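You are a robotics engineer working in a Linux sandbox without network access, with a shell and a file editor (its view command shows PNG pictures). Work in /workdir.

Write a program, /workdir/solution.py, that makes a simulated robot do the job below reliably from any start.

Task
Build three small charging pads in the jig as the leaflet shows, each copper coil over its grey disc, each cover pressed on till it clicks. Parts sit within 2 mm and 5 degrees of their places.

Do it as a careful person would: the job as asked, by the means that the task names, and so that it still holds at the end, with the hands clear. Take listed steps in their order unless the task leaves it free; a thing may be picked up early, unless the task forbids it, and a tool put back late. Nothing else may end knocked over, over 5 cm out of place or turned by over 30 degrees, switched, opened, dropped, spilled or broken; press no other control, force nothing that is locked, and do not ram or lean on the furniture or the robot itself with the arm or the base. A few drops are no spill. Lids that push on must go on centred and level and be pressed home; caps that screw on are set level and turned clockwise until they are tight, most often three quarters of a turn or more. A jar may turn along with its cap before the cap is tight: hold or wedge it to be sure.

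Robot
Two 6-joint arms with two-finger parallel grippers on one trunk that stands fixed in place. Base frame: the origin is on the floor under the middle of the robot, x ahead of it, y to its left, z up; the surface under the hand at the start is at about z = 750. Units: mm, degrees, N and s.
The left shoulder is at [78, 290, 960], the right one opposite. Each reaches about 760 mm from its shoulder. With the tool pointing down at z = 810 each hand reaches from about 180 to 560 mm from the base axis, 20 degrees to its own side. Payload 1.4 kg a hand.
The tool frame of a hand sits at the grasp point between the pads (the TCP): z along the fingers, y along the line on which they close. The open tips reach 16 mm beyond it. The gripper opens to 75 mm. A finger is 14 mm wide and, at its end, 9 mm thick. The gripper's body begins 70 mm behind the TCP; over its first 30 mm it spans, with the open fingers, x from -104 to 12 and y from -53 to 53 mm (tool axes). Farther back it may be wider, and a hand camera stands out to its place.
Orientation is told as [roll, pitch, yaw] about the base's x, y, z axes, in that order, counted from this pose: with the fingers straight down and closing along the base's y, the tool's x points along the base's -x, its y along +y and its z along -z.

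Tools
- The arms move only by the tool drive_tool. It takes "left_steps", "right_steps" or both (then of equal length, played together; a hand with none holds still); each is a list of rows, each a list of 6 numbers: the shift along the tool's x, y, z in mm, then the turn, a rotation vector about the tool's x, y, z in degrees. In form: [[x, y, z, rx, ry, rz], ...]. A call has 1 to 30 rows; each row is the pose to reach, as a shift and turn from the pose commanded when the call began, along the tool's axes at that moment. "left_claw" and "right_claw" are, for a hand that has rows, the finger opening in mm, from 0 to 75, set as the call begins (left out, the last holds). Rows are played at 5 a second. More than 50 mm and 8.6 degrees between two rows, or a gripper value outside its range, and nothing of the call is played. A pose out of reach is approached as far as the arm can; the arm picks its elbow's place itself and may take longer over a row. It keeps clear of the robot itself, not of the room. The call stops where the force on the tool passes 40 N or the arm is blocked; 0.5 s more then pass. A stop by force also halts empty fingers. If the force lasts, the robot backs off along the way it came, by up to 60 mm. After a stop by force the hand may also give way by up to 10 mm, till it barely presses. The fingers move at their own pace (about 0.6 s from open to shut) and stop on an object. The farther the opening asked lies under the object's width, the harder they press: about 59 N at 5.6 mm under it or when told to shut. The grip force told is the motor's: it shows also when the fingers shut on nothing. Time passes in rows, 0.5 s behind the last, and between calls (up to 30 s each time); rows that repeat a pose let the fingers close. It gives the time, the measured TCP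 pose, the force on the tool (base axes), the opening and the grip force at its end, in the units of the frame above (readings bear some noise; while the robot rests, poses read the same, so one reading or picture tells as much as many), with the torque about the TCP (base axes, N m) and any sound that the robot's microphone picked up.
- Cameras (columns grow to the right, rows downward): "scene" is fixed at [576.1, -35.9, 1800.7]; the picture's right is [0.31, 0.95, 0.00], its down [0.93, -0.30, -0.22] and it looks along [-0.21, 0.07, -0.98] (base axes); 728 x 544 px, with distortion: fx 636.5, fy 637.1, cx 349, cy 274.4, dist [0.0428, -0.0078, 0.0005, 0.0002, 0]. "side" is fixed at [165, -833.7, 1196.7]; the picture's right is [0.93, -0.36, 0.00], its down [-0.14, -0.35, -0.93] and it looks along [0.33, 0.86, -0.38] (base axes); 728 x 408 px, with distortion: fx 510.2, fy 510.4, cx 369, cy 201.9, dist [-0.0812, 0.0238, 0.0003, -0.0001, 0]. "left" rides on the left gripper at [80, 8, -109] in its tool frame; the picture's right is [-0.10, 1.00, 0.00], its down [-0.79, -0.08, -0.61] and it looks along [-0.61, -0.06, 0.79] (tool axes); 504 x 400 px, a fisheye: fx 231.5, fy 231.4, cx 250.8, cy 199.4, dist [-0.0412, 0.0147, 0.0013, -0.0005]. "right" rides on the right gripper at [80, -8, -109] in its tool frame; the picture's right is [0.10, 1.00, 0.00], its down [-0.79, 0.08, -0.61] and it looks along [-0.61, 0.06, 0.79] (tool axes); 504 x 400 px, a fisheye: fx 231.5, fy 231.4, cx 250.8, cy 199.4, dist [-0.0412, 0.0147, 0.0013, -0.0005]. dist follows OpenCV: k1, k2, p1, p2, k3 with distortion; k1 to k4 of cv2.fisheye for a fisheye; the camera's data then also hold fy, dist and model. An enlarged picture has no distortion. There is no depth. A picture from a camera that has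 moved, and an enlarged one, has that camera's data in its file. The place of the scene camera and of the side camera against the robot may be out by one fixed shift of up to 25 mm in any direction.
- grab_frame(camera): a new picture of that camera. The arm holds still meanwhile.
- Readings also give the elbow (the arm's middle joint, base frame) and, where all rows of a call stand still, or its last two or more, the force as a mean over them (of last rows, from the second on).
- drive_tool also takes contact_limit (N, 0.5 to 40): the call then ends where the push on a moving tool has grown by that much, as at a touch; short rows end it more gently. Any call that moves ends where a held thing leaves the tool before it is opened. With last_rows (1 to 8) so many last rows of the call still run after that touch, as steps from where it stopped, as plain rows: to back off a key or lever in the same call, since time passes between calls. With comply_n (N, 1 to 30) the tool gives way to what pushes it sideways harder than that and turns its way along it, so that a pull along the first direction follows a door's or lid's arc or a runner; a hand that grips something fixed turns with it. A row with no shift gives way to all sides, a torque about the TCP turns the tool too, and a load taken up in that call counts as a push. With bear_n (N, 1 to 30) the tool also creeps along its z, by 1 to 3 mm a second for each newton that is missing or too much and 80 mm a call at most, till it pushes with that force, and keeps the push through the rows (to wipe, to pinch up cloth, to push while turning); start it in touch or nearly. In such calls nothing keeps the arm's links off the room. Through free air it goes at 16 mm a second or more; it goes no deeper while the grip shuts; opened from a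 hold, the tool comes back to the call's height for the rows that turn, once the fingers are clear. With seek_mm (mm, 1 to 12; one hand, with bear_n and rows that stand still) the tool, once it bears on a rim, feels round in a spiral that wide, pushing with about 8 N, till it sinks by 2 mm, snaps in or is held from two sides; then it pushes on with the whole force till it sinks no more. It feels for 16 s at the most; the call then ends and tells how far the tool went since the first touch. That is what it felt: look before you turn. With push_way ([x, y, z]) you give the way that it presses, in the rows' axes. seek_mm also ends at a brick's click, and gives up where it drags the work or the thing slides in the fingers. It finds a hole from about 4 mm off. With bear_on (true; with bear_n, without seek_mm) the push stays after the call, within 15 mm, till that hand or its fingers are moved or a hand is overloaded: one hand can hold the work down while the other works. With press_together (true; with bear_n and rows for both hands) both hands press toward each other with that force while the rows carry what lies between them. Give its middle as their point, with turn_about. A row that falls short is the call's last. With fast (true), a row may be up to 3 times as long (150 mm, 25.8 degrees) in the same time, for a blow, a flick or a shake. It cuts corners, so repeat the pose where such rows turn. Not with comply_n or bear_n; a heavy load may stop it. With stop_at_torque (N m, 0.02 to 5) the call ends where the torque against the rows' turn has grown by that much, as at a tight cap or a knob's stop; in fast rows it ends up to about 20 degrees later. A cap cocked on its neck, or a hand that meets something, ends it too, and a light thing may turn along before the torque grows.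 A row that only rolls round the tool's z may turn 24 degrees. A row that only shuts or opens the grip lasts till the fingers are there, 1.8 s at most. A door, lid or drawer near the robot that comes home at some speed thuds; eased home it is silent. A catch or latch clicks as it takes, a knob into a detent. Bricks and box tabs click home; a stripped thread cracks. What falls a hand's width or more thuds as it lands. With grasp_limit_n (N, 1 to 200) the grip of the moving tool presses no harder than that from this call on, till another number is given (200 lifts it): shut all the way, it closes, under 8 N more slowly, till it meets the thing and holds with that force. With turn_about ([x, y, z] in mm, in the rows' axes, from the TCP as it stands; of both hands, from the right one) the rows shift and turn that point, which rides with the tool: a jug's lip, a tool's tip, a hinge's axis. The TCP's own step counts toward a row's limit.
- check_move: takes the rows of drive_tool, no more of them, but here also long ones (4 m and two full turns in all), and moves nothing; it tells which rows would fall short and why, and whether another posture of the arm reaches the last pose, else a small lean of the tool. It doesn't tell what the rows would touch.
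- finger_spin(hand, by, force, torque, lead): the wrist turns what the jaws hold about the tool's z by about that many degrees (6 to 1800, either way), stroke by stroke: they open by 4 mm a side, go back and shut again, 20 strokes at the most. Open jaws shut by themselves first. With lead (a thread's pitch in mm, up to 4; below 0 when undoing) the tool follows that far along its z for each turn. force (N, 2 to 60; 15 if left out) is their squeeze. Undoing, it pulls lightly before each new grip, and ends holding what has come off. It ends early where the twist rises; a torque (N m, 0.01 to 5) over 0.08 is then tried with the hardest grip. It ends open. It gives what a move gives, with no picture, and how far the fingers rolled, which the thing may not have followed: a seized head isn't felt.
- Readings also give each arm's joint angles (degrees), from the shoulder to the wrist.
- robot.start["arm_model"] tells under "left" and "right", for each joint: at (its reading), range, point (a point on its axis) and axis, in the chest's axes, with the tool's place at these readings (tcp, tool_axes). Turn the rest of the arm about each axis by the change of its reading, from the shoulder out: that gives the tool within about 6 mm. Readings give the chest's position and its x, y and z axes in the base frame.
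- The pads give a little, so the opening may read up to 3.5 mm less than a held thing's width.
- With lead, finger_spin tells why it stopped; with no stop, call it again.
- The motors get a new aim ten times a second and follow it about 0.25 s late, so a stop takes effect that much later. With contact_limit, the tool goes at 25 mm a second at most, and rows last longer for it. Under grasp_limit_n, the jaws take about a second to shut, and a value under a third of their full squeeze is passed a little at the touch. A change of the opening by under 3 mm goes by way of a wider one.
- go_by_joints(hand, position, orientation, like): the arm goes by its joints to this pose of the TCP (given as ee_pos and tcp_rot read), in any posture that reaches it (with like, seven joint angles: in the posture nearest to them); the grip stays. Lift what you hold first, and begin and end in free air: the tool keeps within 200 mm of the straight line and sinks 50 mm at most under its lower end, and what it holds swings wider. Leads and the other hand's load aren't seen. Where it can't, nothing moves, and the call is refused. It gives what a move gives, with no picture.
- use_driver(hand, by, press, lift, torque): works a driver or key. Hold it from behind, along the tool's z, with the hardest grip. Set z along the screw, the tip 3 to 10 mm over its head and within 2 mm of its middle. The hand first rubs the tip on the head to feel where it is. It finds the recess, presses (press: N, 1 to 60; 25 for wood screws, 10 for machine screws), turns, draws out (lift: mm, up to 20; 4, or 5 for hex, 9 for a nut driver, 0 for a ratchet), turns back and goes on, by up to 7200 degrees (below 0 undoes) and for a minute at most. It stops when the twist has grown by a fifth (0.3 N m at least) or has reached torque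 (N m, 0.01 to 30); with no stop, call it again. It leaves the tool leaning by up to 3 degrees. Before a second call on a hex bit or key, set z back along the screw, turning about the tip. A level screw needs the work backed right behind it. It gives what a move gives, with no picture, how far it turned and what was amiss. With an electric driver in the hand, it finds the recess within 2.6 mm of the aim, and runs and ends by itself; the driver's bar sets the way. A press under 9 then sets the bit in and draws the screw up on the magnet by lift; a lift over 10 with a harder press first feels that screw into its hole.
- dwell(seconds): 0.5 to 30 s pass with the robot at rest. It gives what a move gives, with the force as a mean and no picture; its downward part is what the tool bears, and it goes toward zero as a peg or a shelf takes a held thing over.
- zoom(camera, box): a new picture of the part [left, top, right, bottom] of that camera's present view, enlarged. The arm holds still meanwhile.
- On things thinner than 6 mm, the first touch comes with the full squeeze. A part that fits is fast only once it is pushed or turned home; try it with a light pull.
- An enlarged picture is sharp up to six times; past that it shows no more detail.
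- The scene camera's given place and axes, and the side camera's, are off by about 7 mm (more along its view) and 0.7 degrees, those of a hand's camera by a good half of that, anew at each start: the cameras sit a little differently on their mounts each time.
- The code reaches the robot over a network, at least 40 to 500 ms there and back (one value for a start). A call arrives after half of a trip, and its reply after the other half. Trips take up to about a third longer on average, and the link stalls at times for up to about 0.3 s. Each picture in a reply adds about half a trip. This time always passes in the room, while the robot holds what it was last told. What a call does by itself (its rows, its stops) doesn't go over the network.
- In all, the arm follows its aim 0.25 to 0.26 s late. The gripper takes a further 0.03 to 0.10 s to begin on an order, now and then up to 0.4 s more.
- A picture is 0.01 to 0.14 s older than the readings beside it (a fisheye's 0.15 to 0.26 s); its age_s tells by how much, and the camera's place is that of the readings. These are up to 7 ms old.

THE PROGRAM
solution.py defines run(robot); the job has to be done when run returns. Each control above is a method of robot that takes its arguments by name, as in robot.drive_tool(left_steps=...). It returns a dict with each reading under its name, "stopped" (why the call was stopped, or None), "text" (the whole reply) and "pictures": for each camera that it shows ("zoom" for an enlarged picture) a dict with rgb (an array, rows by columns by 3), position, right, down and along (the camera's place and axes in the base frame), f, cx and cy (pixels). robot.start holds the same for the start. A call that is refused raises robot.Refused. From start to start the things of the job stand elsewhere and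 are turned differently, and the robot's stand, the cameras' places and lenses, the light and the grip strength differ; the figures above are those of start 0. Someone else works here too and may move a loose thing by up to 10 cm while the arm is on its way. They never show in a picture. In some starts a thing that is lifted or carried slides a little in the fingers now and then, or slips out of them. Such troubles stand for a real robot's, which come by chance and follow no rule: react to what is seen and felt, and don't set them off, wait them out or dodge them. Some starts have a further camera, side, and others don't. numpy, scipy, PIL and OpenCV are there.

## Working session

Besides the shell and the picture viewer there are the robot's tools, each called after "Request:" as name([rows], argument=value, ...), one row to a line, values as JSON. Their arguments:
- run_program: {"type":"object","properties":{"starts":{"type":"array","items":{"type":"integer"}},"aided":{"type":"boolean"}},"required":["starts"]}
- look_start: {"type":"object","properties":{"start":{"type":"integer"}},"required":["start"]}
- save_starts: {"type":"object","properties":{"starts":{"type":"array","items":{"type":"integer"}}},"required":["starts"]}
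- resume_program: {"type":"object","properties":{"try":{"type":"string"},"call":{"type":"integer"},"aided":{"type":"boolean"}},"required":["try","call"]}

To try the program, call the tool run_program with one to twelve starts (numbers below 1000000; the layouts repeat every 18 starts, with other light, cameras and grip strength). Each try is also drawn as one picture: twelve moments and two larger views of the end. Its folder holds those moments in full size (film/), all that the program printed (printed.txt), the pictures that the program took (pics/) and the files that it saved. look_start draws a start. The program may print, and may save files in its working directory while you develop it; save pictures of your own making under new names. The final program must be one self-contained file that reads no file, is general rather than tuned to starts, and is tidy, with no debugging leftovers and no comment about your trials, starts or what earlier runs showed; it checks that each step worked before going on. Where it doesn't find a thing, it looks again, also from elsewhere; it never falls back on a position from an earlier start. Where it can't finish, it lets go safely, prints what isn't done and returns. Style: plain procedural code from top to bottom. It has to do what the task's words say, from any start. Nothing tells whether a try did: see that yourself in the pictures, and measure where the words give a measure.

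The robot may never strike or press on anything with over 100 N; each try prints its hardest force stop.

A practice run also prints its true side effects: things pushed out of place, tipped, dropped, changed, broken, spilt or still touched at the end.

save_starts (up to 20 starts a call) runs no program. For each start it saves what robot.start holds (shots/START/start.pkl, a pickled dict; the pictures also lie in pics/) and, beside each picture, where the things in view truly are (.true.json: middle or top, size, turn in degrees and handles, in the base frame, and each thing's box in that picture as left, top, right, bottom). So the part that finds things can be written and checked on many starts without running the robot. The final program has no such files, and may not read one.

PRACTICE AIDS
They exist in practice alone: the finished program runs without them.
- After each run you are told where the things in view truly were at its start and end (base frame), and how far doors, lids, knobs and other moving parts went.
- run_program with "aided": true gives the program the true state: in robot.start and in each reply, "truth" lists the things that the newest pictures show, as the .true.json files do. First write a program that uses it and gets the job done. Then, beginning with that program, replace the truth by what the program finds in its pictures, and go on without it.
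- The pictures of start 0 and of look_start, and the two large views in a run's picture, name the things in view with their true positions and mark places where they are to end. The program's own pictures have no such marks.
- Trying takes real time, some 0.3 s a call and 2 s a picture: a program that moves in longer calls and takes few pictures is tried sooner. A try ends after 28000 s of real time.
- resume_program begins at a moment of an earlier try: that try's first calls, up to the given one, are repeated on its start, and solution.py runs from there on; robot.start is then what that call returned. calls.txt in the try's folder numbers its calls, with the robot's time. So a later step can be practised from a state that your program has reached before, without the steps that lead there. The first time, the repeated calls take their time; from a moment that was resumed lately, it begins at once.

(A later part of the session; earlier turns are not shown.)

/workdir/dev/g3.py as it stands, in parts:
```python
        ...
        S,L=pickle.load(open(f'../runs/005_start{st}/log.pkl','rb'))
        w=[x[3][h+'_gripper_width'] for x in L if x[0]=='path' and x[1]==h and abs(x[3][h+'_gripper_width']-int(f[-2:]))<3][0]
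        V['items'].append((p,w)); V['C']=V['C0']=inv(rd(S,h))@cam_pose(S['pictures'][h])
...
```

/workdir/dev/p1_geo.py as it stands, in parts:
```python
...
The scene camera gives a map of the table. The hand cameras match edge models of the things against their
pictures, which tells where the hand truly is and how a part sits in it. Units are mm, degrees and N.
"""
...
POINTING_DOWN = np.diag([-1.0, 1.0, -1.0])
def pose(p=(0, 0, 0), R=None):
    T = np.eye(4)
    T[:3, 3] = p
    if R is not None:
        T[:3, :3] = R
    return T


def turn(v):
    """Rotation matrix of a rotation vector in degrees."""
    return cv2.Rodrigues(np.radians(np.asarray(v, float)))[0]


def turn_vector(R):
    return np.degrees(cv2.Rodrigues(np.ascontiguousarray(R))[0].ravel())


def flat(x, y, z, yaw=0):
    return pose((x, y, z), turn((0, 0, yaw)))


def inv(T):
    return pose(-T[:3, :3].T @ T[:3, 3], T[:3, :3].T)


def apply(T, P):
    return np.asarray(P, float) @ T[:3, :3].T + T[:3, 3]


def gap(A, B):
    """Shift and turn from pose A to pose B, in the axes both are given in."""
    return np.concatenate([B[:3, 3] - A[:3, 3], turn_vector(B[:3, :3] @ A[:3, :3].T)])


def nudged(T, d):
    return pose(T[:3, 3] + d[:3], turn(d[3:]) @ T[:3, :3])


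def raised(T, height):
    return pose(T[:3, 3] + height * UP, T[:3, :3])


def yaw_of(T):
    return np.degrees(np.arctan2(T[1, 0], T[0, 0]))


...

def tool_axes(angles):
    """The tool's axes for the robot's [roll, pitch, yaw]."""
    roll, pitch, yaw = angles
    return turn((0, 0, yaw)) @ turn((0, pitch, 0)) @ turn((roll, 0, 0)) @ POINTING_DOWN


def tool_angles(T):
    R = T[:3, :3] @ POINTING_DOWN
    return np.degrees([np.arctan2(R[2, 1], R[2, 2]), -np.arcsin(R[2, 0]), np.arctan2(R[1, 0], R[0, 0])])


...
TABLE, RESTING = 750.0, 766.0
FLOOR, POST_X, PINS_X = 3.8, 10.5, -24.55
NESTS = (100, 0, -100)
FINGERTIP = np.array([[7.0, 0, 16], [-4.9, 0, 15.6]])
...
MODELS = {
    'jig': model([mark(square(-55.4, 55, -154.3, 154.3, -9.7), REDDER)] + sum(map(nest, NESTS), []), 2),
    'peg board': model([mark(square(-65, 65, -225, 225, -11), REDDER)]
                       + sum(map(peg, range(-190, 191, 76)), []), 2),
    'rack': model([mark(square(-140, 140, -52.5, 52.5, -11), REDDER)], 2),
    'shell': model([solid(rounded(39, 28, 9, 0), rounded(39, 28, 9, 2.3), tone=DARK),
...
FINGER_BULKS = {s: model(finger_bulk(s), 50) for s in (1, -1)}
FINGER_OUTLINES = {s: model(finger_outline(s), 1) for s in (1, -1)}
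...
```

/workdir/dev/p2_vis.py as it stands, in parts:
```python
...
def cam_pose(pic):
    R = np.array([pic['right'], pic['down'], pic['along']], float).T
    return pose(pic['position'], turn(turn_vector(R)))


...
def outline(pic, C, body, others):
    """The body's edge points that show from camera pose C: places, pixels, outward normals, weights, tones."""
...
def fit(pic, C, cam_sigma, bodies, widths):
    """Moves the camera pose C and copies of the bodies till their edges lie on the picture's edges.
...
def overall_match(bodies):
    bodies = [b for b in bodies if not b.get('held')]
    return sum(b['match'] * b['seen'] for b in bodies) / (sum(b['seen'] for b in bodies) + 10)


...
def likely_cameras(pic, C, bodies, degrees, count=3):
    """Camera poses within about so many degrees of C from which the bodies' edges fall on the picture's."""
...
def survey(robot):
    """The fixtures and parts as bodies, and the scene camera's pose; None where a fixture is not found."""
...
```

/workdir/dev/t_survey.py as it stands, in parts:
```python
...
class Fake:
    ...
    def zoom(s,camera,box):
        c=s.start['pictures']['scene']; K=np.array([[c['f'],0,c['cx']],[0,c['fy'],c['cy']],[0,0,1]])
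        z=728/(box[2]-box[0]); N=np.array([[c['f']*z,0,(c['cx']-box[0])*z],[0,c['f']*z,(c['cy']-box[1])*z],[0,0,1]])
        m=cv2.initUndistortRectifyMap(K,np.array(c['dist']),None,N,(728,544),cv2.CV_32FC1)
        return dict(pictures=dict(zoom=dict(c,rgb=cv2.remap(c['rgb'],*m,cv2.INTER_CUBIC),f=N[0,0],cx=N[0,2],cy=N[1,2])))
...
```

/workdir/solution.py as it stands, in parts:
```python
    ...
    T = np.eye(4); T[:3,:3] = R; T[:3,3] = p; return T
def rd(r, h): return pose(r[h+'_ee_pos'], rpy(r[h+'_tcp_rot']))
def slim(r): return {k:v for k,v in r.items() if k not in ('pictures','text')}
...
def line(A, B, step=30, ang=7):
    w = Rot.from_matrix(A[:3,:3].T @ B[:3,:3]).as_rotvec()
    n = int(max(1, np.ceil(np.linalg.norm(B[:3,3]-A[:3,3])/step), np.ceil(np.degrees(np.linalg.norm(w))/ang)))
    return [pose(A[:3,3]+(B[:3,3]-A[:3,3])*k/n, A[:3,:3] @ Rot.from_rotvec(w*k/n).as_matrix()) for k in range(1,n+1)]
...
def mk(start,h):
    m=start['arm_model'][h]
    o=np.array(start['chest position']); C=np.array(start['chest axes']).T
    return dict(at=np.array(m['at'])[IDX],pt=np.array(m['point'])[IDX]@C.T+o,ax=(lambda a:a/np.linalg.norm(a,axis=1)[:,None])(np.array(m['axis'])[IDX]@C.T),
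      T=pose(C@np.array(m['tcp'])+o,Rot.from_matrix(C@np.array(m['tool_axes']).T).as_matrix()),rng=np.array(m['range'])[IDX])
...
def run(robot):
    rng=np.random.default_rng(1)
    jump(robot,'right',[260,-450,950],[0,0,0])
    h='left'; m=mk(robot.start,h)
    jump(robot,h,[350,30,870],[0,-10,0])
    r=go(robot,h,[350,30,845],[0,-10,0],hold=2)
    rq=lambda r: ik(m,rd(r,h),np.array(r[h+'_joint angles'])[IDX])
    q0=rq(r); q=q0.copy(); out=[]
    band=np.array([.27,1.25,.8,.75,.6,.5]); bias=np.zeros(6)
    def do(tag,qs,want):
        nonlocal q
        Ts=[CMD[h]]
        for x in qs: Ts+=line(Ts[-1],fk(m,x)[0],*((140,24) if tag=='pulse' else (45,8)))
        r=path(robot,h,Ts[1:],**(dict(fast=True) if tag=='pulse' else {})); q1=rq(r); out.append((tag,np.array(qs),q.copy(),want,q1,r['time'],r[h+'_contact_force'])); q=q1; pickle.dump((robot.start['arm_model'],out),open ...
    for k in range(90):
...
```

```bash
cd /workdir/dev && cat > p3_arm.py <<'E'
# ---------------------------------------------------------------- kinematics

LEAST_ELBOW = 27.0
DEAD_BAND = np.array([0.27, 1.2, 0.7, 0.65, 0.65, 0.55])


def make_arm(start, name):
    spec = start['arm_model'][name]
    chest = pose(start['chest position'], np.array(start['chest axes']).T)
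    joints = [k for k, (low, high) in enumerate(spec['range']) if high > low]
    axes = np.array(spec['axis'])[joints] @ chest[:3, :3].T
    limits = np.array(spec['range'])[joints].T + [[5], [-5]]
    limits[0, 2] = LEAST_ELBOW
    told_mount = inv(read_pose(start, name)) @ cam_pose(start['pictures'][name])
    return dict(name=name, side=1 if name == 'left' else -1, joints=joints, zero=np.array(spec['at'])[joints],
                points=apply(chest, np.array(spec['point'])[joints]), axes=axes / np.linalg.norm(axes, axis=1)[:, None],
                tool=chest @ pose(spec['tcp'], turn(turn_vector(np.array(spec['tool_axes']).T))), limits=limits,
                lag=np.c_[np.zeros(6), DEAD_BAND], lag_spread=np.tile(np.diag([0.1, 0.03]), (6, 1, 1)),
                told_mount=told_mount, mount=told_mount, sights=[], holds=None, parked=False, ready=False)


def read_pose(reply, name):
    return pose(reply[name + '_ee_pos'], tool_axes(reply[name + '_tcp_rot']))


def forward(arm, q):
    """The tool's pose as the motors tell it at joint angles q, and its Jacobian."""
    T, points, axes = np.eye(4), np.empty((6, 3)), np.empty((6, 3))
    for k, (point, axis, angle) in enumerate(zip(arm['points'], arm['axes'], q - arm['zero'])):
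        points[k], axes[k] = T[:3, :3] @ point + T[:3, 3], T[:3, :3] @ axis
        R = turn(axis * angle)
        T = T @ pose(point - R @ point, R)
    T = T @ arm['tool']
    return T, np.r_[np.radians(np.cross(axes, T[:3, 3] - points)).T, axes.T]


def solve(arm, T, q, limited=True):
    """Joint angles near q that come closest to the tool pose T, keeping its orientation first."""
    low, high = arm['limits'] if limited else (-360, 360)
    weight = np.array([1, 1, 3, 15, 15, 15.0])
    q = np.clip(q, low, high)
    for _ in range(40):
        A, J = forward(arm, q)
        e, J = gap(A, T) * weight, J * weight[:, None]
        for _ in range(3):
            d = np.linalg.solve(J.T @ J + 1e-3 * np.eye(6), J.T @ e)
            stuck = ((q <= low) & (d < 0)) | ((q >= high) & (d > 0))
            if not stuck.any():
                break
            J[:, stuck] = 0
        before, q = q, np.clip(q + d * min(1, 20 / (np.abs(d).max() + 1e-9)), low, high)
        if np.abs(q - before).max() < 2e-3:
            break
    return q


# ---------------------------------------------------------------- where the hand truly is
# Each look tells how far the hand lies from its reading. A Gaussian process over joint and base offsets
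# carries these sights over to other postures.

def error_basis(arm, q):
    T, J = forward(arm, q)
    B = np.eye(6)
    B[:3, 3:] = np.radians(np.cross(np.eye(3), T[:3, 3] - (400, 0, RESTING))).T
    return np.c_[J, B]


def error_spread(apart, age):
    """Covariance of the twelve offsets between two looks, so many degrees and so many looks apart."""
    steady = np.array([4, 4, 4, 4, 4, 4, 20, 20, 8, 0.3, 0.3, 1.0])
    by_posture = np.array([0.3, 0.4, 0.4, 0.4, 0.4, 0.4, 1.5, 1.5, 1.5, 0.1, 0.1, 0.1])
    passing = np.array([0.2, 0.1, 0.1, 0.15, 0.25, 0.2, 0.6, 0.6, 0.6, 0.1, 0.1, 0.1])
    return (steady ** 2 + by_posture ** 2 * np.exp(-0.5 * (apart[..., None] / 30) ** 2)
            + passing ** 2 * np.exp(-age[..., None] / 3))


def learn_error(arm, T):
    """Takes in that the tool truly is at T now."""
    sights = arm['sights']
    sights.append((arm['q'], error_basis(arm, arm['q']), gap(forward(arm, arm['q'])[0], T)))
    if len(sights) > 60:
        Q = np.array([s[0] for s in sights])
        apart = np.linalg.norm(Q[:, None] - Q, axis=2) + np.tril(np.full((len(Q), len(Q)), 1e3))
        del sights[apart[:-8].min(1).argmin()]
    Q, F, E = (np.array(column) for column in zip(*sights))
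    n = np.arange(len(Q))
    spread = error_spread(np.linalg.norm(Q[:, None] - Q, axis=2), np.abs(n[:, None] - n))
    K = np.einsum('iak,ijk,jbk->iajb', F, spread, F, optimize=True).reshape(E.size, E.size)
    K += np.diag(np.tile([0.01, 0.01, 0.01, 0.003, 0.003, 0.003], len(Q)))
    arm['pulls'] = Q, np.einsum('iak,ia->ik', F, np.linalg.solve(K, E.ravel()).reshape(E.shape))


def arm_error(arm, q):
    if not arm['sights']:
        return np.zeros(6)
    Q, pulls = arm['pulls']
    spread = error_spread(np.linalg.norm(Q - q, axis=1), np.arange(len(Q))[::-1])
    return error_basis(arm, q) @ (spread * pulls).sum(0)


def hand_pose(arm, q=None):
    q = arm['q'] if q is None else q
    return nudged(forward(arm, q)[0], arm_error(arm, q))


def joints_for(arm, T, q):
    """Joint readings near q at which the tool truly is at T."""
    for _ in range(6):
        before, q = q, solve(arm, nudged(T, -arm_error(arm, q)), q)
        if np.abs(q - before).max() < 0.05:
            break
    return q


def posture(arm, T):
    """Joint readings with the elbow up for the true tool pose T, and how far they fall short of it."""
    way = T[:2, 3] - arm['points'][0, :2]
    q = joints_for(arm, T, np.array([-np.degrees(np.arctan2(way[1], way[0])), 40, 80, 55, 90, 0]))
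    e = gap(hand_pose(arm, q), T)
    return q, np.linalg.norm(e[:3]) + 5 * np.linalg.norm(e[3:])


# ---------------------------------------------------------------- moving

def take_readings(cell, reply):
    for arm in cell['arms']:
        name = arm['name']
        arm['q'] = solve(arm, read_pose(reply, name), np.array(reply[name + '_joint angles'])[arm['joints']], False)
        arm['width'], arm['force'] = reply[name + '_gripper_width'], np.array(reply[name + '_contact_force'])
    cell['time'] = reply['time']  #D
    return reply


def jump(cell, arm, q):
    """Goes by the joints, which also makes the commanded pose known."""
    T = forward(arm, q)[0]
    like = np.zeros(7)
    like[arm['joints']] = q
    take_readings(cell, cell['robot'].go_by_joints(hand=arm['name'], position=T[:3, 3].tolist(),
                                                   orientation=tool_angles(T).tolist(), like=like.tolist()))
    arm['aim'] = T


def play(cell, arm, aims, claw=None, **options):
    """Commands the tool through the poses aims, in as many rows and calls as that takes."""
    path = [arm['aim']]
    for T in aims:
        start, d = path[-1], gap(path[-1], T)
        n = int(max(np.linalg.norm(d[:3]) / 48, np.linalg.norm(d[3:]) / 8.2)) + 1
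        path += [nudged(start, d * k / n) for k in range(1, n + 1)]
    if claw is not None:
        options[arm['name'] + '_claw'] = float(np.clip(claw, 0, 75))
    for first in range(1, len(path), 30):
        rows = [gap(np.eye(4), inv(arm['aim']) @ T).tolist() for T in path[first:first + 30]]
        reply = take_readings(cell, cell['robot'].drive_tool(**{arm['name'] + '_steps': rows}, **options))
        arm['aim'] = path[first + len(rows) - 1]
        if reply['stopped']:
            print('STOPPED', reply['stopped'])  #D
            arm['aim'] = forward(arm, arm['q'])[0]
            arm['lag_spread'][:, 0, 0] += 2
            break
    return reply


def learn_lag(arm, aim, sense, travelled):
    """Updates each joint's sag and dead band from where it came to rest."""
    for k in range(6):
        spread, h = arm['lag_spread'][k], np.array([1, sense[k]])
        spread += np.diag([1e-3, 2e-4]) * (1 + travelled)
        surprise = aim[k] - arm['q'][k] - h @ arm['lag'][k]
        if sense[k]:
            gain = spread @ h / (h @ spread @ h + 0.04)
            arm['lag'][k] += gain * np.clip(surprise, -3, 3)
            spread -= np.outer(gain, h @ spread)
    arm['lag'][:, 1] = np.clip(arm['lag'][:, 1], 0.4 * DEAD_BAND, 2.5 * DEAD_BAND)


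def follow(cell, arm, path, claw=None, free=True):
    """Leads the joints along a path of readings, aiming ahead of each by its dead band, and lets them settle."""
    start = before = arm['q']
    sense, aims = np.zeros(6), []
    for q in path:
        moves = np.abs(q - before) > 0.06
        sense, before = np.where(moves, np.sign(q - before), sense), np.where(moves, q, before)
        aims.append(q + arm['lag'][:, 0] + arm['lag'][:, 1] * sense)
    poses = [forward(arm, q)[0] for q in aims]
    reply = play(cell, arm, poses + poses[-1:] * 3, claw)
    arm['parked'] = False
    if free and not reply['stopped']:
        learn_lag(arm, aims[-1], sense, np.abs(path[-1] - start).max())
    print('   move %.1fs' % cell['time'], 'dq', path[-1] - start, 'miss', gap(forward(arm, path[-1])[0], forward(arm, arm['q'])[0]), 'lag', *arm['lag'].T) if cell.get('loud') else 0  #D
    return not reply['stopped']


def straight(arm, q, T, step):
    """Joint readings that take the tool from where it is at q to the true pose T in a line."""
    here = hand_pose(arm, q)
    d, path = gap(here, T), [q]
    n = int(max(np.linalg.norm(d[:3]) / step, np.linalg.norm(d[3:]) * 4 / step)) + 1
    for k in range(1, n + 1):
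        path.append(joints_for(arm, nudged(here, d * k / n), path[-1]))
    return path[1:]


def move(cell, arm, T, claw=None, step=6.0, free=True):
    return follow(cell, arm, straight(arm, arm['q'], T, step), claw, free)


def travel(cell, arm, T, claw=None):
    """Rises clear of the things on the table and swings over to the true pose T."""
    here, goal = hand_pose(arm), posture(arm, T)[0]
    low = max(here[2, 3], min(T[2, 3], RESTING + 60))
    path = [arm['q']] + straight(arm, arm['q'], raised(here, low - here[2, 3]), 12)
    start = path[-1]
    d = gap(hand_pose(arm, start), T)
    n = int(max(np.linalg.norm(d[:3]) / 35, np.linalg.norm(d[3:]) / 7)) + 2
    for t in np.sin(np.arange(1, n + 1) / n * np.pi / 2):
        q = start + (goal - start) * t
        A = hand_pose(arm, q)
        path.append(joints_for(arm, raised(A, low + (T[2, 3] - low) * t - A[2, 3]), q))
    return follow(cell, arm, path[1:], claw)


def set_claw(cell, arm, width, **options):
    return play(cell, arm, [arm['aim']] * 2, width, **options)


def rest_pose(arm):
    return pose((260, 450 * arm['side'], 960), POINTING_DOWN)


def park(cell, arm):
    if not arm['parked']:
        travel(cell, arm, raised(hand_pose(arm), max(0, RESTING + 90 - hand_pose(arm)[2, 3])))
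        travel(cell, arm, rest_pose(arm))
        arm['parked'] = True


# ---------------------------------------------------------------- looking with a hand

WIDE_VIEW, FINGER_VIEW = [110, 10, 390, 290], [172, 110, 332, 270]


def snap(cell, arm, box):
    pic = dict(cell['robot'].zoom(camera=arm['name'], box=box)['pictures']['zoom'])
    arm['q'] = solve(arm, cam_pose(pic) @ inv(arm['told_mount']), arm['q'], False)
    return pic


def fingers(arm, models, T):
    return [dict(model=models[s], T=T @ pose((0, s * (arm['width'] / 2 + 0.17), 0)), sigma=np.zeros(6)) for s in (1, -1)]


def calibrate_mount(cell, arm):
    """Finds where the hand's camera sits from the outlines of the fingers at two openings."""
    bodies = []
    for width in (35, 75):
        set_claw(cell, arm, width)
        pic = snap(cell, arm, FINGER_VIEW)
        bodies += [dict(b, pic=pic) for b in fingers(arm, FINGER_OUTLINES, np.eye(4))]
    fits = [fit(None, nudged(arm['told_mount'], np.r_[shift, 0, 0, 0]), (5, 5, 5, 0.3, 0.3, 0.3), bodies, widths)
            for shift in np.r_[np.zeros((1, 3)), 4 * np.eye(3), -4 * np.eye(3)]
            for widths in [(16, 10, 6, 4, 2, 1)]]
    mount, bodies = max(fits, key=lambda f: overall_match(f[1]))
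    print('mount', arm['name'], gap(arm['told_mount'], mount), np.array([overall_match(f[1]) for f in fits]))  #D
    [DBG(cell, 'mount', b['pic'], mount, [c for c in bodies if c['pic'] is b['pic']]) for b in bodies[::2]]  #D
    if overall_match(bodies) > 0.35:
        arm['mount'] = mount
    return overall_match(bodies) > 0.35


def look(cell, arm, degrees=0, loose=None):
    """Matches the map to the hand's picture and updates the hand's true pose, the map and the grip.

    degrees is how far the view may be from the expected one; loose is a body and how far it may have moved.
    """
    pic = snap(cell, arm, WIDE_VIEW)
    t0 = time.process_time()  #D
    hand, held = hand_pose(arm), arm['holds']
    things = [b for b in cell['bodies'] if not b.get('lost') and b is not held
              and np.linalg.norm(b['T'][:2, 3] - hand[:2, 3]) < (400 if 'slots' in b else 230)]
    world = [dict(b, sigma=np.array(loose[1]) if loose and b is loose[0] else b['sigma']) for b in things]

    def scene_from(C):
        T = C @ inv(arm['mount'])
        riding = fingers(arm, FINGER_BULKS, T)
        if held:
            slack = np.array(loose[1] if loose and held is loose[0] else (0.6, 0.6, 0.6, 1.5, 1.5, 1.5))
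            riding.append(dict(model=held['model'], T=T @ arm['grip'], sigma=slack))
        return world + [dict(b, held=True) for b in riding]

    expected, fits = hand @ arm['mount'], []
    for reach in (degrees, 2 * degrees + 3):
        cameras = likely_cameras(pic, expected, scene_from(expected), reach) if reach else []
        spread = np.repeat([3 + 1.5 * reach, 0.8 + 0.3 * reach], 3)
        for C in cameras + [expected] * (not fits):
            fits.append(fit(pic, C, spread, scene_from(C), (8, 5, 3, 1.5, 1) if reach else (6, 3, 1.5, 1)))
        C, bodies = max(fits, key=lambda f: overall_match(f[1]))
        if overall_match(bodies) > 0.45:
            break
    good = overall_match(bodies) > 0.33
    print('  look %d %s %.2f' % (cell.get('n', 0), arm['name'][0], overall_match(bodies)), np.array([overall_match(f[1]) for f in fits]) if len(fits) > 1 else '', 'off', gap(hand, C @ inv(arm['mount'])), ' '.join('%s:%.2f/%d' % (b.get('kind', 'held')[:2], b['match'], b['seen']) for b in bodies if b['seen'] > 15), 'cpu %.1f' % (time.process_time() - t0))  #D
    DBG(cell, '%.2f' % overall_match(bodies), pic, C, bodies)  #D
    if not good:
        return False
    learn_error(arm, C @ inv(arm['mount']))
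    for thing, b in zip(things, bodies):
        thing['seen'], thing['match'] = b['seen'], b['match']
        if b['match'] > 0.3:
            least = (0.3, 0.3, 0.3, 0.3, 0.3, 0.05 if 'slots' in thing else 0.3)
            thing['T'], thing['sigma'] = b['T'], np.where(thing['sigma'] > 0, np.maximum(b['left'], least), 0)
    if held:
        held['seen'], held['match'] = bodies[-1]['seen'], bodies[-1]['match']
        if held['match'] > 0.25:
            arm['grip'] = arm['mount'] @ inv(C) @ bodies[-1]['T']
    return True


def DBG(cell, text, pic, C, bodies):  #D
    n = cell['n'] = cell.get('n', 0) + 1  #D
    keep = [{k: (b[k] if k != 'model' else next((name for name, m in MODELS.items() if m is b[k]), None)) for k in ('model', 'T', 'sigma', 'held', 'match', 'seen') if k in b} for b in bodies]  #D
    marks = [(outline(pic, C, b, bodies)[1].astype(np.float32), bool(b.get('held'))) for b in bodies]  #D
    pickle.dump(dict(pic={k: v for k, v in pic.items() if isinstance(k, str) and k not in ('slopes', 'rgb')}, jpg=cv2.imencode('.png', pic['rgb'])[1], C=C, bodies=keep, marks=marks, text=text), open('look%03d.pkl' % (n - 1), 'wb'))  #D


def wake(cell, arm):
    """Parks the other arm and, the first time, finds out where this one's hand and camera truly are."""
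    for other in cell['arms']:
        if other is not arm:
            park(cell, other)
    jig = cell['jig']['T']
    for x, y, z in ((70, 80, 130), (30, 100, 150), (100, 40, 140)):
        if not arm['ready']:
            travel(cell, arm, pose(apply(jig, (x, y * arm['side'], z)), POINTING_DOWN))
            arm['ready'] = calibrate_mount(cell, arm) and look(cell, arm, 14)
    return arm['ready']


E
cat > p4_job.py <<'E'
# ---------------------------------------------------------------- choosing a grip
# A hold tells where on the part the pads meet it (x, z), how wide it is there, how high the fingertips end,
# which ways the hand may be turned on it and the least pitch that it takes.

HOLDS = {
    'shell': [dict(x=0, z=1.2, width=56, tips=-3.5, spins=(0,), pitch=0, cost=0),
              dict(x=POST_X, z=7, width=8.8, tips=FLOOR + 0.7, spins=(-90, 90), pitch=0, cost=30)],
    'disc': [dict(x=0, z=1, width=45, tips=-1.6, spins=(0,), pitch=10, cost=0)],
    'coil': [dict(x=0, z=0.9, width=39.6, tips=-1.3, spins=(0,), pitch=10, cost=0)],
    'board': [dict(x=0, z=0.8, width=44, tips=-1.6, spins=(0,), pitch=0, cost=0)],
    'cover': [dict(x=0, z=5.5, width=56, tips=2, spins=(0,), pitch=0, cost=0)],
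}
ROUND = ('disc', 'coil')
# How far above its seat a part first meets what guides it, and how far it may then be off to the side.
ENTRY = {'shell': (4.7, 0.8), 'disc': (6.0, 1.2), 'coil': (4.1, 1.1), 'board': (5.4, 1.0), 'cover': (2.4, 0.9)}


def grip_pose(hold, spin, pitch, roll=0):
    """The tool's pose in the part's frame, leaning forward by pitch and sideways by roll."""
    R = turn((0, 0, spin)) @ turn((0, -pitch, 0)) @ turn((roll, 0, 0)) @ POINTING_DOWN
    pad = np.array([1 + 3 * min(pitch / 20, 1), 0, 0])
    lowest = ((FINGERTIP - pad) @ R[2]).min()
    pad[2] = (hold['tips'] - hold['z'] - lowest) / R[2, 2]
    return pose(np.array([hold['x'], 0, hold['z']]) - R @ pad, R)


def like_turns(kind, T, headings):
    """Turns of a part that make no difference to it; round ones are turned to the given headings."""
    if kind in ROUND:
        return [flat(0, 0, 0, heading - yaw_of(T)) for heading in headings]
    return [np.eye(4)] + [flat(0, 0, 0, 180)] * (kind == 'cover')


def reaches(arm, T):
    if np.linalg.norm(apply(T, (-45, 0, -240))[:2] - arm['points'][0, :2]) > 570:
        return False
    q, short = posture(arm, raised(T, 12))
    return short < 0.5 and q[2] > LEAST_ELBOW + 6


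def seat_turn(arm, kind, seat, G):
    """The turn of the seat at which the arm can set a part down that it holds by G, or None."""
    way = seat[:2, 3] - arm['points'][0, :2]
    outward = np.degrees(np.arctan2(way[1], way[0]))
    for S in like_turns(kind, seat, (0, np.clip(outward, -30, 30))):
        if reaches(arm, seat @ S @ G):
            return S
    return None


def plan(cell, part, seat):
    """The least slanted grip with which one arm both takes the part and reaches the seat, or None."""
    options = [(hold['cost'] + pitch + np.linalg.norm(part['T'][:2, 3] - arm['points'][0, :2]) / 100, arm, hold, spin, pitch)
               for arm in cell['arms'] for hold in HOLDS[part['kind']] for spin in hold['spins']
               for pitch in range(hold['pitch'], 36, 5)]
    for cost, arm, hold, spin, pitch in sorted(options, key=lambda o: o[0]):
        G = grip_pose(hold, spin, pitch)
        way = part['T'][:2, 3] - arm['points'][0, :2]
        for S in like_turns(part['kind'], part['T'], [np.clip(np.degrees(np.arctan2(way[1], way[0])), -35, 35)]):
            if reaches(arm, part['T'] @ S @ G) and seat_turn(arm, part['kind'], seat, G) is not None:
                return dict(cost=cost, arm=arm, hold=hold, turn=S, G=G, pitch=pitch)
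    return None


# ---------------------------------------------------------------- taking and setting down

def servo(cell, arm, goal, tolerance, tries=6):
    """Moves and looks till the hand is within tolerance of goal(); tolerance is in the tool's axes."""
    for attempt in range(tries + 1):
        hand = hand_pose(arm)
        error = np.abs(gap(hand, goal()).reshape(2, 3) @ flat(0, 0, 0, yaw_of(hand))[:3, :3]).ravel()
        print('  servo', error)  #D
        if (error < np.array(tolerance) * (1 + 0.1 * attempt)).all():
            return True
        if attempt == tries or not move(cell, arm, goal()) or not look(cell, arm):
            return False


def pick(cell, part, way):
    arm, hold = way['arm'], way['hold']
    part['T'] = part['T'] @ way['turn']

    def goal(height=0):
        return raised(part['T'] @ way['G'], height)

    travel(cell, arm, goal(55), hold['width'] + 14)
    if not look(cell, arm, 4, (part, (3, 3, 0, 0, 0, 3))) or part['match'] < 0.3:
        return False
    if not (move(cell, arm, goal(16), step=12) and look(cell, arm, 1.5)
            and servo(cell, arm, lambda: goal(16), (4, 3, 5, 3, 3, 4))
            and servo(cell, arm, goal, (1.5, 1.0, 0.6, 0.8, 2, 2))):
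        return False
    set_claw(cell, arm, 0, grasp_limit_n=14)
    print('  closed', arm['width'])  #D
    if abs(arm['width'] - hold['width'] + 1) > 3.5:
        set_claw(cell, arm, hold['width'] + 14)
        return False
    look(cell, arm, 0, (part, (1, 1.5, 0.3, 1, 1, 3)))
    arm['holds'], arm['grip'] = part, inv(hand_pose(arm)) @ part['T']
    move(cell, arm, raised(hand_pose(arm), 25), step=5)
    g0 = arm['grip']  #D
    look(cell, arm, 1.5)
    print('  grip vs plan', gap(inv(way['G']), g0), 'after lift', gap(g0, arm['grip']), 'width', arm['width'])  #D
    return True


def tip_depth(arm):
    """How far the fingertips reach below the part in the hand."""
    tips = [FINGERTIP + (0, s * arm['width'] / 2, 0) for s in (1, -1)]
    return -apply(inv(arm['grip']), np.vstack(tips))[:, 2].min()


def place(cell, arm, seat):
    part = arm['holds']
    entry, play_room = ENTRY[part['kind']]
    S = seat_turn(arm, part['kind'], seat(), inv(arm['grip']))

    def goal(height):
        return raised(seat() @ S @ inv(arm['grip']), height)

    def offset():
        return gap(seat() @ S, hand_pose(arm) @ arm['grip'])

    travel(cell, arm, goal(45))
    look(cell, arm, 4)
    move(cell, arm, goal(entry + 10), step=12)
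    look(cell, arm, 1.5)
    lowest = max(0, tip_depth(arm)) if part['kind'] in ('disc', 'coil', 'board') else 0
    for _ in range(4):
        servo(cell, arm, lambda: goal(entry + 3), (0.6, 0.6, 1.5, 1.2, 1.2, 0.8), 8)
        move(cell, arm, goal(lowest - 0.3), step=3, free=False)
        look(cell, arm)
        print('  down', offset(), 'lowest %.2f' % lowest, arm['force'])  #D
        if offset()[2] < max(entry - 2, lowest + 0.5) and np.hypot(*offset()[:2]) < play_room + 0.5:
            break
    part['T'], arm['holds'] = seat() @ S, None
    set_claw(cell, arm, arm['width'] + 8)
    move(cell, arm, raised(hand_pose(arm), 25), step=6)
    look(cell, arm, 1.5, (part, (1.5, 1.5, 1.5, 2, 2, 2)))
    print('  placed', gap(seat() @ S, part['T']), 'match %.2f' % part['match'])  #D
    T = part['T']
    part['T'], part['sigma'] = flat(T[0, 3], T[1, 3], seat()[2, 3], yaw_of(T)), np.array([0.4, 0.4, 0, 0, 0, 0.4])
    return True


def seat_of(cell, kind, k):
    if kind == 'shell':
        return cell['jig']['T'] @ flat(0, NESTS[k], 0)
    x, z = dict(disc=(POST_X, FLOOR), coil=(POST_X, FLOOR + 1.9), board=(PINS_X, FLOOR), cover=(0, 2.3))[kind]
    return cell['pads'][k]['shell']['T'] @ flat(x, 0, z)


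def run(robot):
    cell = dict(robot=robot, arms=[make_arm(robot.start, name) for name in ('left', 'right')], pads=[{}, {}, {}])
    cell['loud'] = True  #D
    take_readings(cell, robot.start)
    for arm in cell['arms']:
        jump(cell, arm, posture(arm, rest_pose(arm))[0])
        arm['parked'] = True
    cell['bodies'], cell['scene'] = survey(robot)
    cell['jig'] = next(b for b in cell['bodies'] if b['kind'] == 'jig')
    for arm in cell['arms'][::-1]:
        wake(cell, arm)
    for kind in ('shell', 'disc', 'coil', 'board', 'cover'):
        for _ in range(3):
            parts = [b for b in cell['bodies'] if b['kind'] == kind and not any(b is pad.get(kind) for pad in cell['pads'])]
            nests = [k for k in range(3) if kind not in cell['pads'][k]]
            ways = [[plan(cell, part, seat_of(cell, kind, k)) for k in nests] for part in parts]
            costs = np.array([[w['cost'] if w else 100 for w in row] for row in ways])
            order = min(itertools.permutations(range(len(nests))), key=lambda o: (costs[range(len(o)), o] ** 2).sum())
            i = int(np.argmin(costs[range(len(order)), order]))
            part, k, way = parts[i], nests[order[i]], ways[i][order[i]]
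            print('==', kind, part['T'][:3, 3], 'nest', k, way['arm']['name'], 'pitch', way['pitch'], costs.ravel())  #D
            wake(cell, way['arm'])
            if not pick(cell, part, way) or not place(cell, way['arm'], lambda: seat_of(cell, kind, k)):
                return
            cell['pads'][k][kind] = part
            if kind == 'board' or len(nests) == 1 or True:  #D
                pass  #D
        if kind == 'disc':  #D
            return  #D
E
cat > build.sh <<'E'
#!/bin/bash
cd /workdir/dev
if [ "$1" = final ]; then cat p1_geo.py p2_vis.py p3_arm.py p4_job.py | grep -v '  #D$' | python -c "
import sys,re
s=re.sub(r'\n{4,}','\n\n\n',sys.stdin.read()); print(s.rstrip())" > ../solution.py
else cat p1_geo.py p2_vis.py p3_arm.py p4_job.py > ../solution.py; fi
cd .. && python -c "import solution" && wc -l solution.py
E
chmod +x build.sh && ./build.sh && cat > t_plan.py <<'E'
import sys,json,glob
sys.path.insert(0,'..')
from solution import *
def world(k):
    S=pickle.load(open(f'../shots/{k}/start.pkl','rb')); tr={}
    for f in glob.glob(f'../shots/{k}/pics/*.true.json'):
        J=json.load(open(f)); J=J if isinstance(J,list) else J.get('things',J)
        for t in J: tr[(t['name'],tuple(t['centre']))]=t
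    bodies=[]
    for (n,c),t in sorted(tr.items()):
        kind={'bottom shell':'shell','circuit board':'board','copper coil':'coil','ferrite disc':'disc','top cover':'cover'}.get(n)
        if kind:
            T=flat(c[0],c[1],766,t['turn']+90 if 'turn' in t else [v for kk,v in t.items() if 'turn' in kk or 'yaw' in kk][0]+90)
            if kind=='shell': T=T@flat(6,0,0)
            bodies.append(dict(kind=kind,T=T,model=MODELS[kind]))
    P=[b['T'] for b in bodies if b['kind']=='board']; jig=dict(kind='jig',T=flat(*np.mean([T[:3,3] for T in P],0)-[108,0,0],0))
    cell=dict(arms=[make_arm(S,n) for n in('left','right')],bodies=bodies,jig=jig,pads=[dict(shell=dict(T=jig['T']@flat(0,y,0))) for y in NESTS])
    return cell
if __name__=='__main__':
  for k in map(int,sys.argv[1:]):
    cell=world(k); t=time.time(); s=''
    for kind in ('shell','disc','coil','board','cover'):
        parts=[b for b in cell['bodies'] if b['kind']==kind]
        s+=' | '+kind+' '+' '.join(','.join((w['arm']['name'][0]+str(w['pitch'])+'p'*(w['hold']['cost']>0)) if w else '-' for w in [plan(cell,p,seat_of(cell,kind,n)) for n in range(3)]) for p in parts)
    print(k,s,'%.1f'%(time.time()-t))
E
python t_plan.py $(seq 0 17)
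```

```text
1028 solution.py
0  | shell l0,l0,l5 l0,l0,l5 l0,l0,l5 | disc l10,l10,l10 l20,l20,l20 l10,l10,l10 | coil r15,r15,r15 r10,r10,r10 r10,r10,r10 | board l0,l0,l0 r0,r0,r0 r0,r0,r0 | cover r0,r0,r0 r0,r0,r0 r0,r0,r0 0.6
1  | shell l0,l0,l10 l0,l0,l10 l20,l20,l20 | disc l30,l30,l30 l20,l20,l20 l15,l15,l15 | coil r15,r15,r15 r20,r20,r20 r30,r30,r30 | board r10,r5,r5 l20,l20,l20 l5,l5,l5 | cover r15,r0,r0 r15,r0,r0 -,-,- 1.7
2  | shell l0,l0,l10 l0,l0,l10 l20p,l20p,l20p | disc l25,l25,l25 l20,l20,l20 l15,l15,l15 | coil r15,r15,r15 r20,r20,r20 r30,r30,r30 | board l15,l15,l15 l0,l0,l5 r5,r5,r5 | cover r15,r0,r0 r15,r0,r0 -,-,- 2.0
3  | shell l0,l0,l10 l0,l0,l10 l15p,l15p,l15p | disc l15,l15,l15 l20,l20,l20 l30,l30,l30 | coil r35,r35,r35 r25,r25,r25 r20,r20,r20 | board l0,l0,l0 l15,l15,l15 r15,r10,r10 | cover r25,r0,r0 r25,r0,r0 -,-,- 2.1
4  | shell l0,l0,l0 l0,l0,l0 l0,l0,l0 | disc l10,l10,l10 l10,l10,l10 l10,l10,l10 | coil r10,r10,r10 r10,r10,r10 r10,r10,r10 | board l0,l0,l0 l0,l0,l0 r0,r0,r0 | cover r0,r0,r0 r0,r0,r0 r0,r0,r0 0.5
5  | shell l0,l0,l15 l0,l0,l15 l0,l0,l15 | disc r25,r25,r25 l15,l15,l20 l10,l10,l20 | coil r10,r10,r10 r10,r10,r10 r15,r15,r15 | board r0,r0,r0 r0,r0,r0 l0,l0,l10 | cover r0,r0,r0 r0,r0,r0 -,-,- 1.2
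6  | shell l0,l0,l20 l0,l0,l20 l0,l0,l20 | disc r25,r25,r25 l15,l15,l20 l10,l10,l20 | coil r10,r10,r10 r10,r10,r10 r15,r15,r15 | board r0,r0,r0 r0,r0,r0 l0,l0,l15 | cover r0,r0,r0 r0,r0,r0 r0,r0,r0 0.9
7  | shell l0,l0,l20 l0,l0,l20 l25p,l25p,l25p | disc l20,l20,l20 l25,l25,l25 l30,l30,l30 | coil r30,r30,r30 r25,r25,r25 r20,r20,r20 | board l5,l5,l15 r15,r15,r15 r5,r5,r5 | cover r10,r0,r0 r10,r0,r0 r10,r0,r0 1.7
8  | shell l0,l0,l5 l0,l0,l5 l0,l0,l5 | disc l30,l30,l30 l20,l20,l20 l20,l20,l20 | coil r25,r20,r20 r25,r25,r25 r35,r35,r35 | board r20,r10,r10 l15,l15,l15 l5,l5,l5 | cover r25,r0,r0 r25,r0,r0 r25,r0,r0 1.8
9  | shell l0,l0,l20 l0,l0,l20 l0,l0,l20 | disc l15,l15,l20 l10,l10,l20 r20,r20,r20 | coil r10,r10,r10 r10,r10,r10 r10,r10,r10 | board l0,l0,r10 r0,r0,r0 r0,r0,r0 | cover r0,r0,r0 r0,r0,r0 r0,r0,r0 0.9
10  | shell l0,l0,l0 l0,l0,l0 l20p,l20p,l20p | disc l20,l20,l20 l10,l10,l10 l10,l10,l10 | coil r10,r10,r10 r10,r10,r10 r20,r20,r20 | board r0,r0,r0 l5,l5,l5 l0,l0,l0 | cover r0,r0,r0 r0,r0,r0 r0,r0,r0 1.0
11  | shell l0,l0,l0 l0,l0,l0 l0,l0,l0 | disc l10,l10,l10 l10,l10,l10 l10,l10,l10 | coil r30,r15,r15 l25,r25,r25 l20,l20,l20 | board l10,r5,r5 l0,l0,l0 l0,l0,l0 | cover l25,r5,r0 -,r5,r0 -,r5,r0 1.6
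12  | shell l0,l0,l0 l0,l0,l0 l0,l0,l0 | disc l10,l10,l10 l10,l10,l10 l10,l10,l10 | coil r20,r10,r10 r20,r15,r15 l20,l20,l20 | board r15,r0,r0 l0,l0,l0 l0,l0,l0 | cover r20,r0,r0 r20,r0,r0 r20,r0,r0 1.5
13  | shell l0,l5,l35 l0,l5,l35 l30p,l30p,l30p | disc r30,r30,r30 l30,l30,l30 l20,l20,l30 | coil r15,r15,r15 r20,r20,r20 r25,r25,r25 | board r0,r0,r0 r10,r10,r10 l15,l15,r25 | cover r0,r0,r0 r0,r0,r0 r25,r25,r25 1.5
14  | shell l0,l0,l0 l0,l0,l0 l0,l0,l0 | disc l10,l10,l10 l10,l10,l10 l10,l10,l10 | coil l20,l20,l20 r15,r15,r15 r15,r10,r10 | board l0,l0,l0 l0,l0,l0 r5,r0,r0 | cover r10,r0,r0 r10,r0,r0 -,-,- 1.0
15  | shell l0,l0,l25 l0,l0,l25 l0,l0,l25 | disc r20,r20,r20 l15,l15,l20 l10,l10,l20 | coil r10,r10,r10 r10,r10,r10 r10,r10,r10 | board r0,r0,r0 r0,r0,r0 l0,l0,r10 | cover r0,r0,r0 r0,r0,r0 r0,r0,r0 0.9
16  | shell l0,l5,l35p l0,l5,l35p l25p,l25p,l35p | disc r30,r30,r30 l30,l30,l30 l25,l25,l30 | coil r15,r15,r15 r20,r20,r20 r25,r25,r25 | board r0,r0,r0 r10,r10,r10 l15,l15,r25 | cover r0,r0,r0 r0,r0,r0 r0,r0,r0 1.7
17  | shell l0,l0,l25 l0,l0,l25 l0,l0,l20p | disc r20,r20,r20 l20,l20,l20 l10,l10,l20 | coil r10,r10,r10 r10,r10,r10 r15,r15,r15 | board r0,r0,r0 r0,r0,r0 l0,l0,r15 | cover r0,r0,r0 r0,r0,r0 r0,r0,r0 1.0
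```

Request:
run_program(starts=[4], aided=true)

```text
start 4: the program ran to its end; ended at 74 s after 37 calls; force stops 1, the hardest at 44 N; side effects: mini left is still touched; mini shell1 is still touched; picture: runs/011_start4/film.png
truly, at the start (base frame, mm): bottom shell middle [299.0, 305.0, 771.0], turned -3.0 degrees; ferrite disc middle [493.0, 192.0, 767.0], turned -89.0 degrees; copper coil middle [495.0, -36.0, 767.0], turned -89.0 degrees; circuit board middle [417.0, 101.0, 768.0], turned -89.0 degrees; bottom shell middle [399.0, 300.0, 771.0], turned -3.0 degrees; ferrite disc middle [494.0, 116.0, 767.0], turned -89.0 degrees; copper coil middle [496.0, -112.0, 767.0], turned -89.0 degrees; circuit board middle [418.0, 1.0, 768.0], turned -89.0 degrees; bottom shell middle [499.0, 295.0, 771.0], turned -3.0 degrees; ferrite disc middle [494.0, 40.0, 767.0], turned -89.0 degrees; copper coil middle [497.0, -188.0, 767.0], turned -89.0 degrees; circuit board middle [419.0, -99.0, 768.0], turned -89.0 degrees; top cover middle [264.0, -307.0, 771.0], turned -1.0 degrees; top cover middle [364.0, -308.0, 771.0], turned -1.0 degrees; top cover middle [464.0, -309.0, 771.0], turned -1.0 degrees; shell board middle [399.0, 307.0, 758.0], turned -93.0 degrees
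truly, at the end (base frame, mm): bottom shell middle [312.0, 305.0, 780.0], turned -2.0 degrees; ferrite disc middle [493.0, 192.0, 767.0], turned -89.0 degrees; copper coil middle [495.0, -36.0, 767.0], turned -89.0 degrees; circuit board middle [417.0, 101.0, 768.0], turned -89.0 degrees; bottom shell middle [399.0, 300.0, 771.0], turned -3.0 degrees; ferrite disc middle [494.0, 116.0, 767.0], turned -89.0 degrees; copper coil middle [496.0, -112.0, 767.0], turned -89.0 degrees; circuit board middle [418.0, 1.0, 768.0], turned -89.0 degrees; bottom shell middle [499.0, 295.0, 771.0], turned -3.0 degrees; ferrite disc middle [494.0, 40.0, 767.0], turned -89.0 degrees; copper coil middle [497.0, -188.0, 767.0], turned -89.0 degrees; circuit board middle [419.0, -99.0, 768.0], turned -89.0 degrees; top cover middle [264.0, -307.0, 771.0], turned -1.0 degrees; top cover middle [364.0, -308.0, 771.0], turned -1.0 degrees; top cover middle [464.0, -309.0, 771.0], turned -1.0 degrees; shell board middle [399.0, 307.0, 758.0], turned -93.0 degrees
5  4.98 -0.92 -0.6  -0.4 ] pe:0.87/29 ra:0.82/113 sh:0.53/228 sh:0.54/239 sh:0.54/79 cpu 0.8
   move 55.0s dq [  0.6   10.31   1.47 -11.22   0.45   1.44] miss [-6.31 -0.83  0.61 -0.32  1.06 -0.15] lag [ 0.06  0.2  -0.21 -0.43  0.23  0.19] [0.36 1.22 0.71 0.74 0.44 0.58]
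  look 7 l 0.37 [0.37 0.37 0.37 0.37 0.37] off [ 0.81  1.96  0.45 -0.29 -0.19  0.19] ra:0.68/115 sh:0.06/276 sh:0.55/288 cpu 1.0
  servo [1.55 4.36 1.2  0.86 0.56 0.03]
   move 58.2s dq [ 0.86  0.1   0.13 -1.22  0.29  0.83] miss [-5.23  0.8   0.95 -0.49  0.89  0.14] lag [ 0.24  0.27 -0.26 -0.74  0.31  0.34] [0.46 1.27 0.69 0.8  0.47 0.62]
  look 8 l 0.37 [0.37 0.37 0.37] off [ 0.11  0.33  0.2  -0.07  0.01 -0.08] ra:0.68/115 sh:0.06/275 sh:0.55/287 cpu 0.6
  servo [1.56 4.17 1.26 0.91 0.49 0.15]
   move 61.1s dq [ 0.8   0.1   0.18 -1.29  0.22  0.65] miss [-4.93  1.02  1.05 -0.43  1.01  0.07] lag [ 0.37  0.31 -0.26 -1.05  0.36  0.48] [0.54 1.29 0.69 0.87 0.49 0.64]
  look 9 l 0.37 [0.37 0.37 0.37] off [-0.06  0.21  0.11 -0.01  0.02 -0.04] ra:0.68/115 sh:0.06/276 sh:0.54/287 cpu 0.7
  servo [1.64 4.08 1.28 0.95 0.41 0.13]
   move 64.0s dq [ 0.75  0.09  0.23 -1.34  0.13  0.62] miss [-4.79  1.04  1.25 -0.24  1.02  0.05] lag [ 0.47  0.36 -0.26 -1.34  0.37  0.58] [0.58 1.31 0.69 0.93 0.49 0.67]
  look 10 l 0.37 [0.37 0.37 0.37 0.37] off [-0.13  0.02  0.1   0.01  0.04 -0.03] ra:0.68/115 sh:0.06/276 sh:0.55/288 cpu 0.7
  servo [1.68 3.99 1.39 1.05 0.23 0.1 ]
   move 66.9s dq [ 0.62  0.09  0.32 -1.48 -0.07  0.52] miss [-4.52  0.37  1.55 -0.12  1.05  0.02] lag [ 0.51  0.42 -0.24 -1.65  0.34  0.62] [0.6  1.33 0.7  0.99 0.52 0.67]
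  look 11 l 0.37 [0.37 0.37 0.37] off [-0.27  0.76 -0.08  0.15  0.07 -0.02] ra:0.68/115 sh:0.06/275 sh:0.55/288 cpu 0.6
  servo [1.66 3.92 1.46 1.12 0.03 0.07]
  servo [ 1.66  3.92 17.46  1.12  0.03  0.07]
   move 70.3s dq [ 0.54  3.78  1.09 -5.92 -0.34  0.41] miss [-6.49  1.33 14.45 -0.03  1.71  0.09] lag [ 0.61  1.16 -0.02 -2.44  0.25  0.7 ] [0.63 1.56 0.75 1.15 0.58 0.69]
  look 12 l 0.37 [0.37 0.37 0.37 0.37] off [ 1.85  0.51  3.1   0.11 -0.61 -0.03] ra:0.69/112 sh:0.06/276 sh:0.56/288 cpu 0.9
  servo [ 1.72  3.72 17.31  1.14  0.04  0.07]
STOPPED stopped in row 5 (left hand): the force on the tool passed its limit at 44 N (the readings are from after the stop); the commanded pose is now the measured one
   move 73.5s dq [ 0.54  3.77  1.12 -5.93 -0.35  0.42] miss [-2.41  3.09 21.44  0.14  0.52  0.14] lag [ 0.61  1.16 -0.02 -2.44  0.25  0.7 ] [0.63 1.56 0.75 1.15 0.58 0.69]
```

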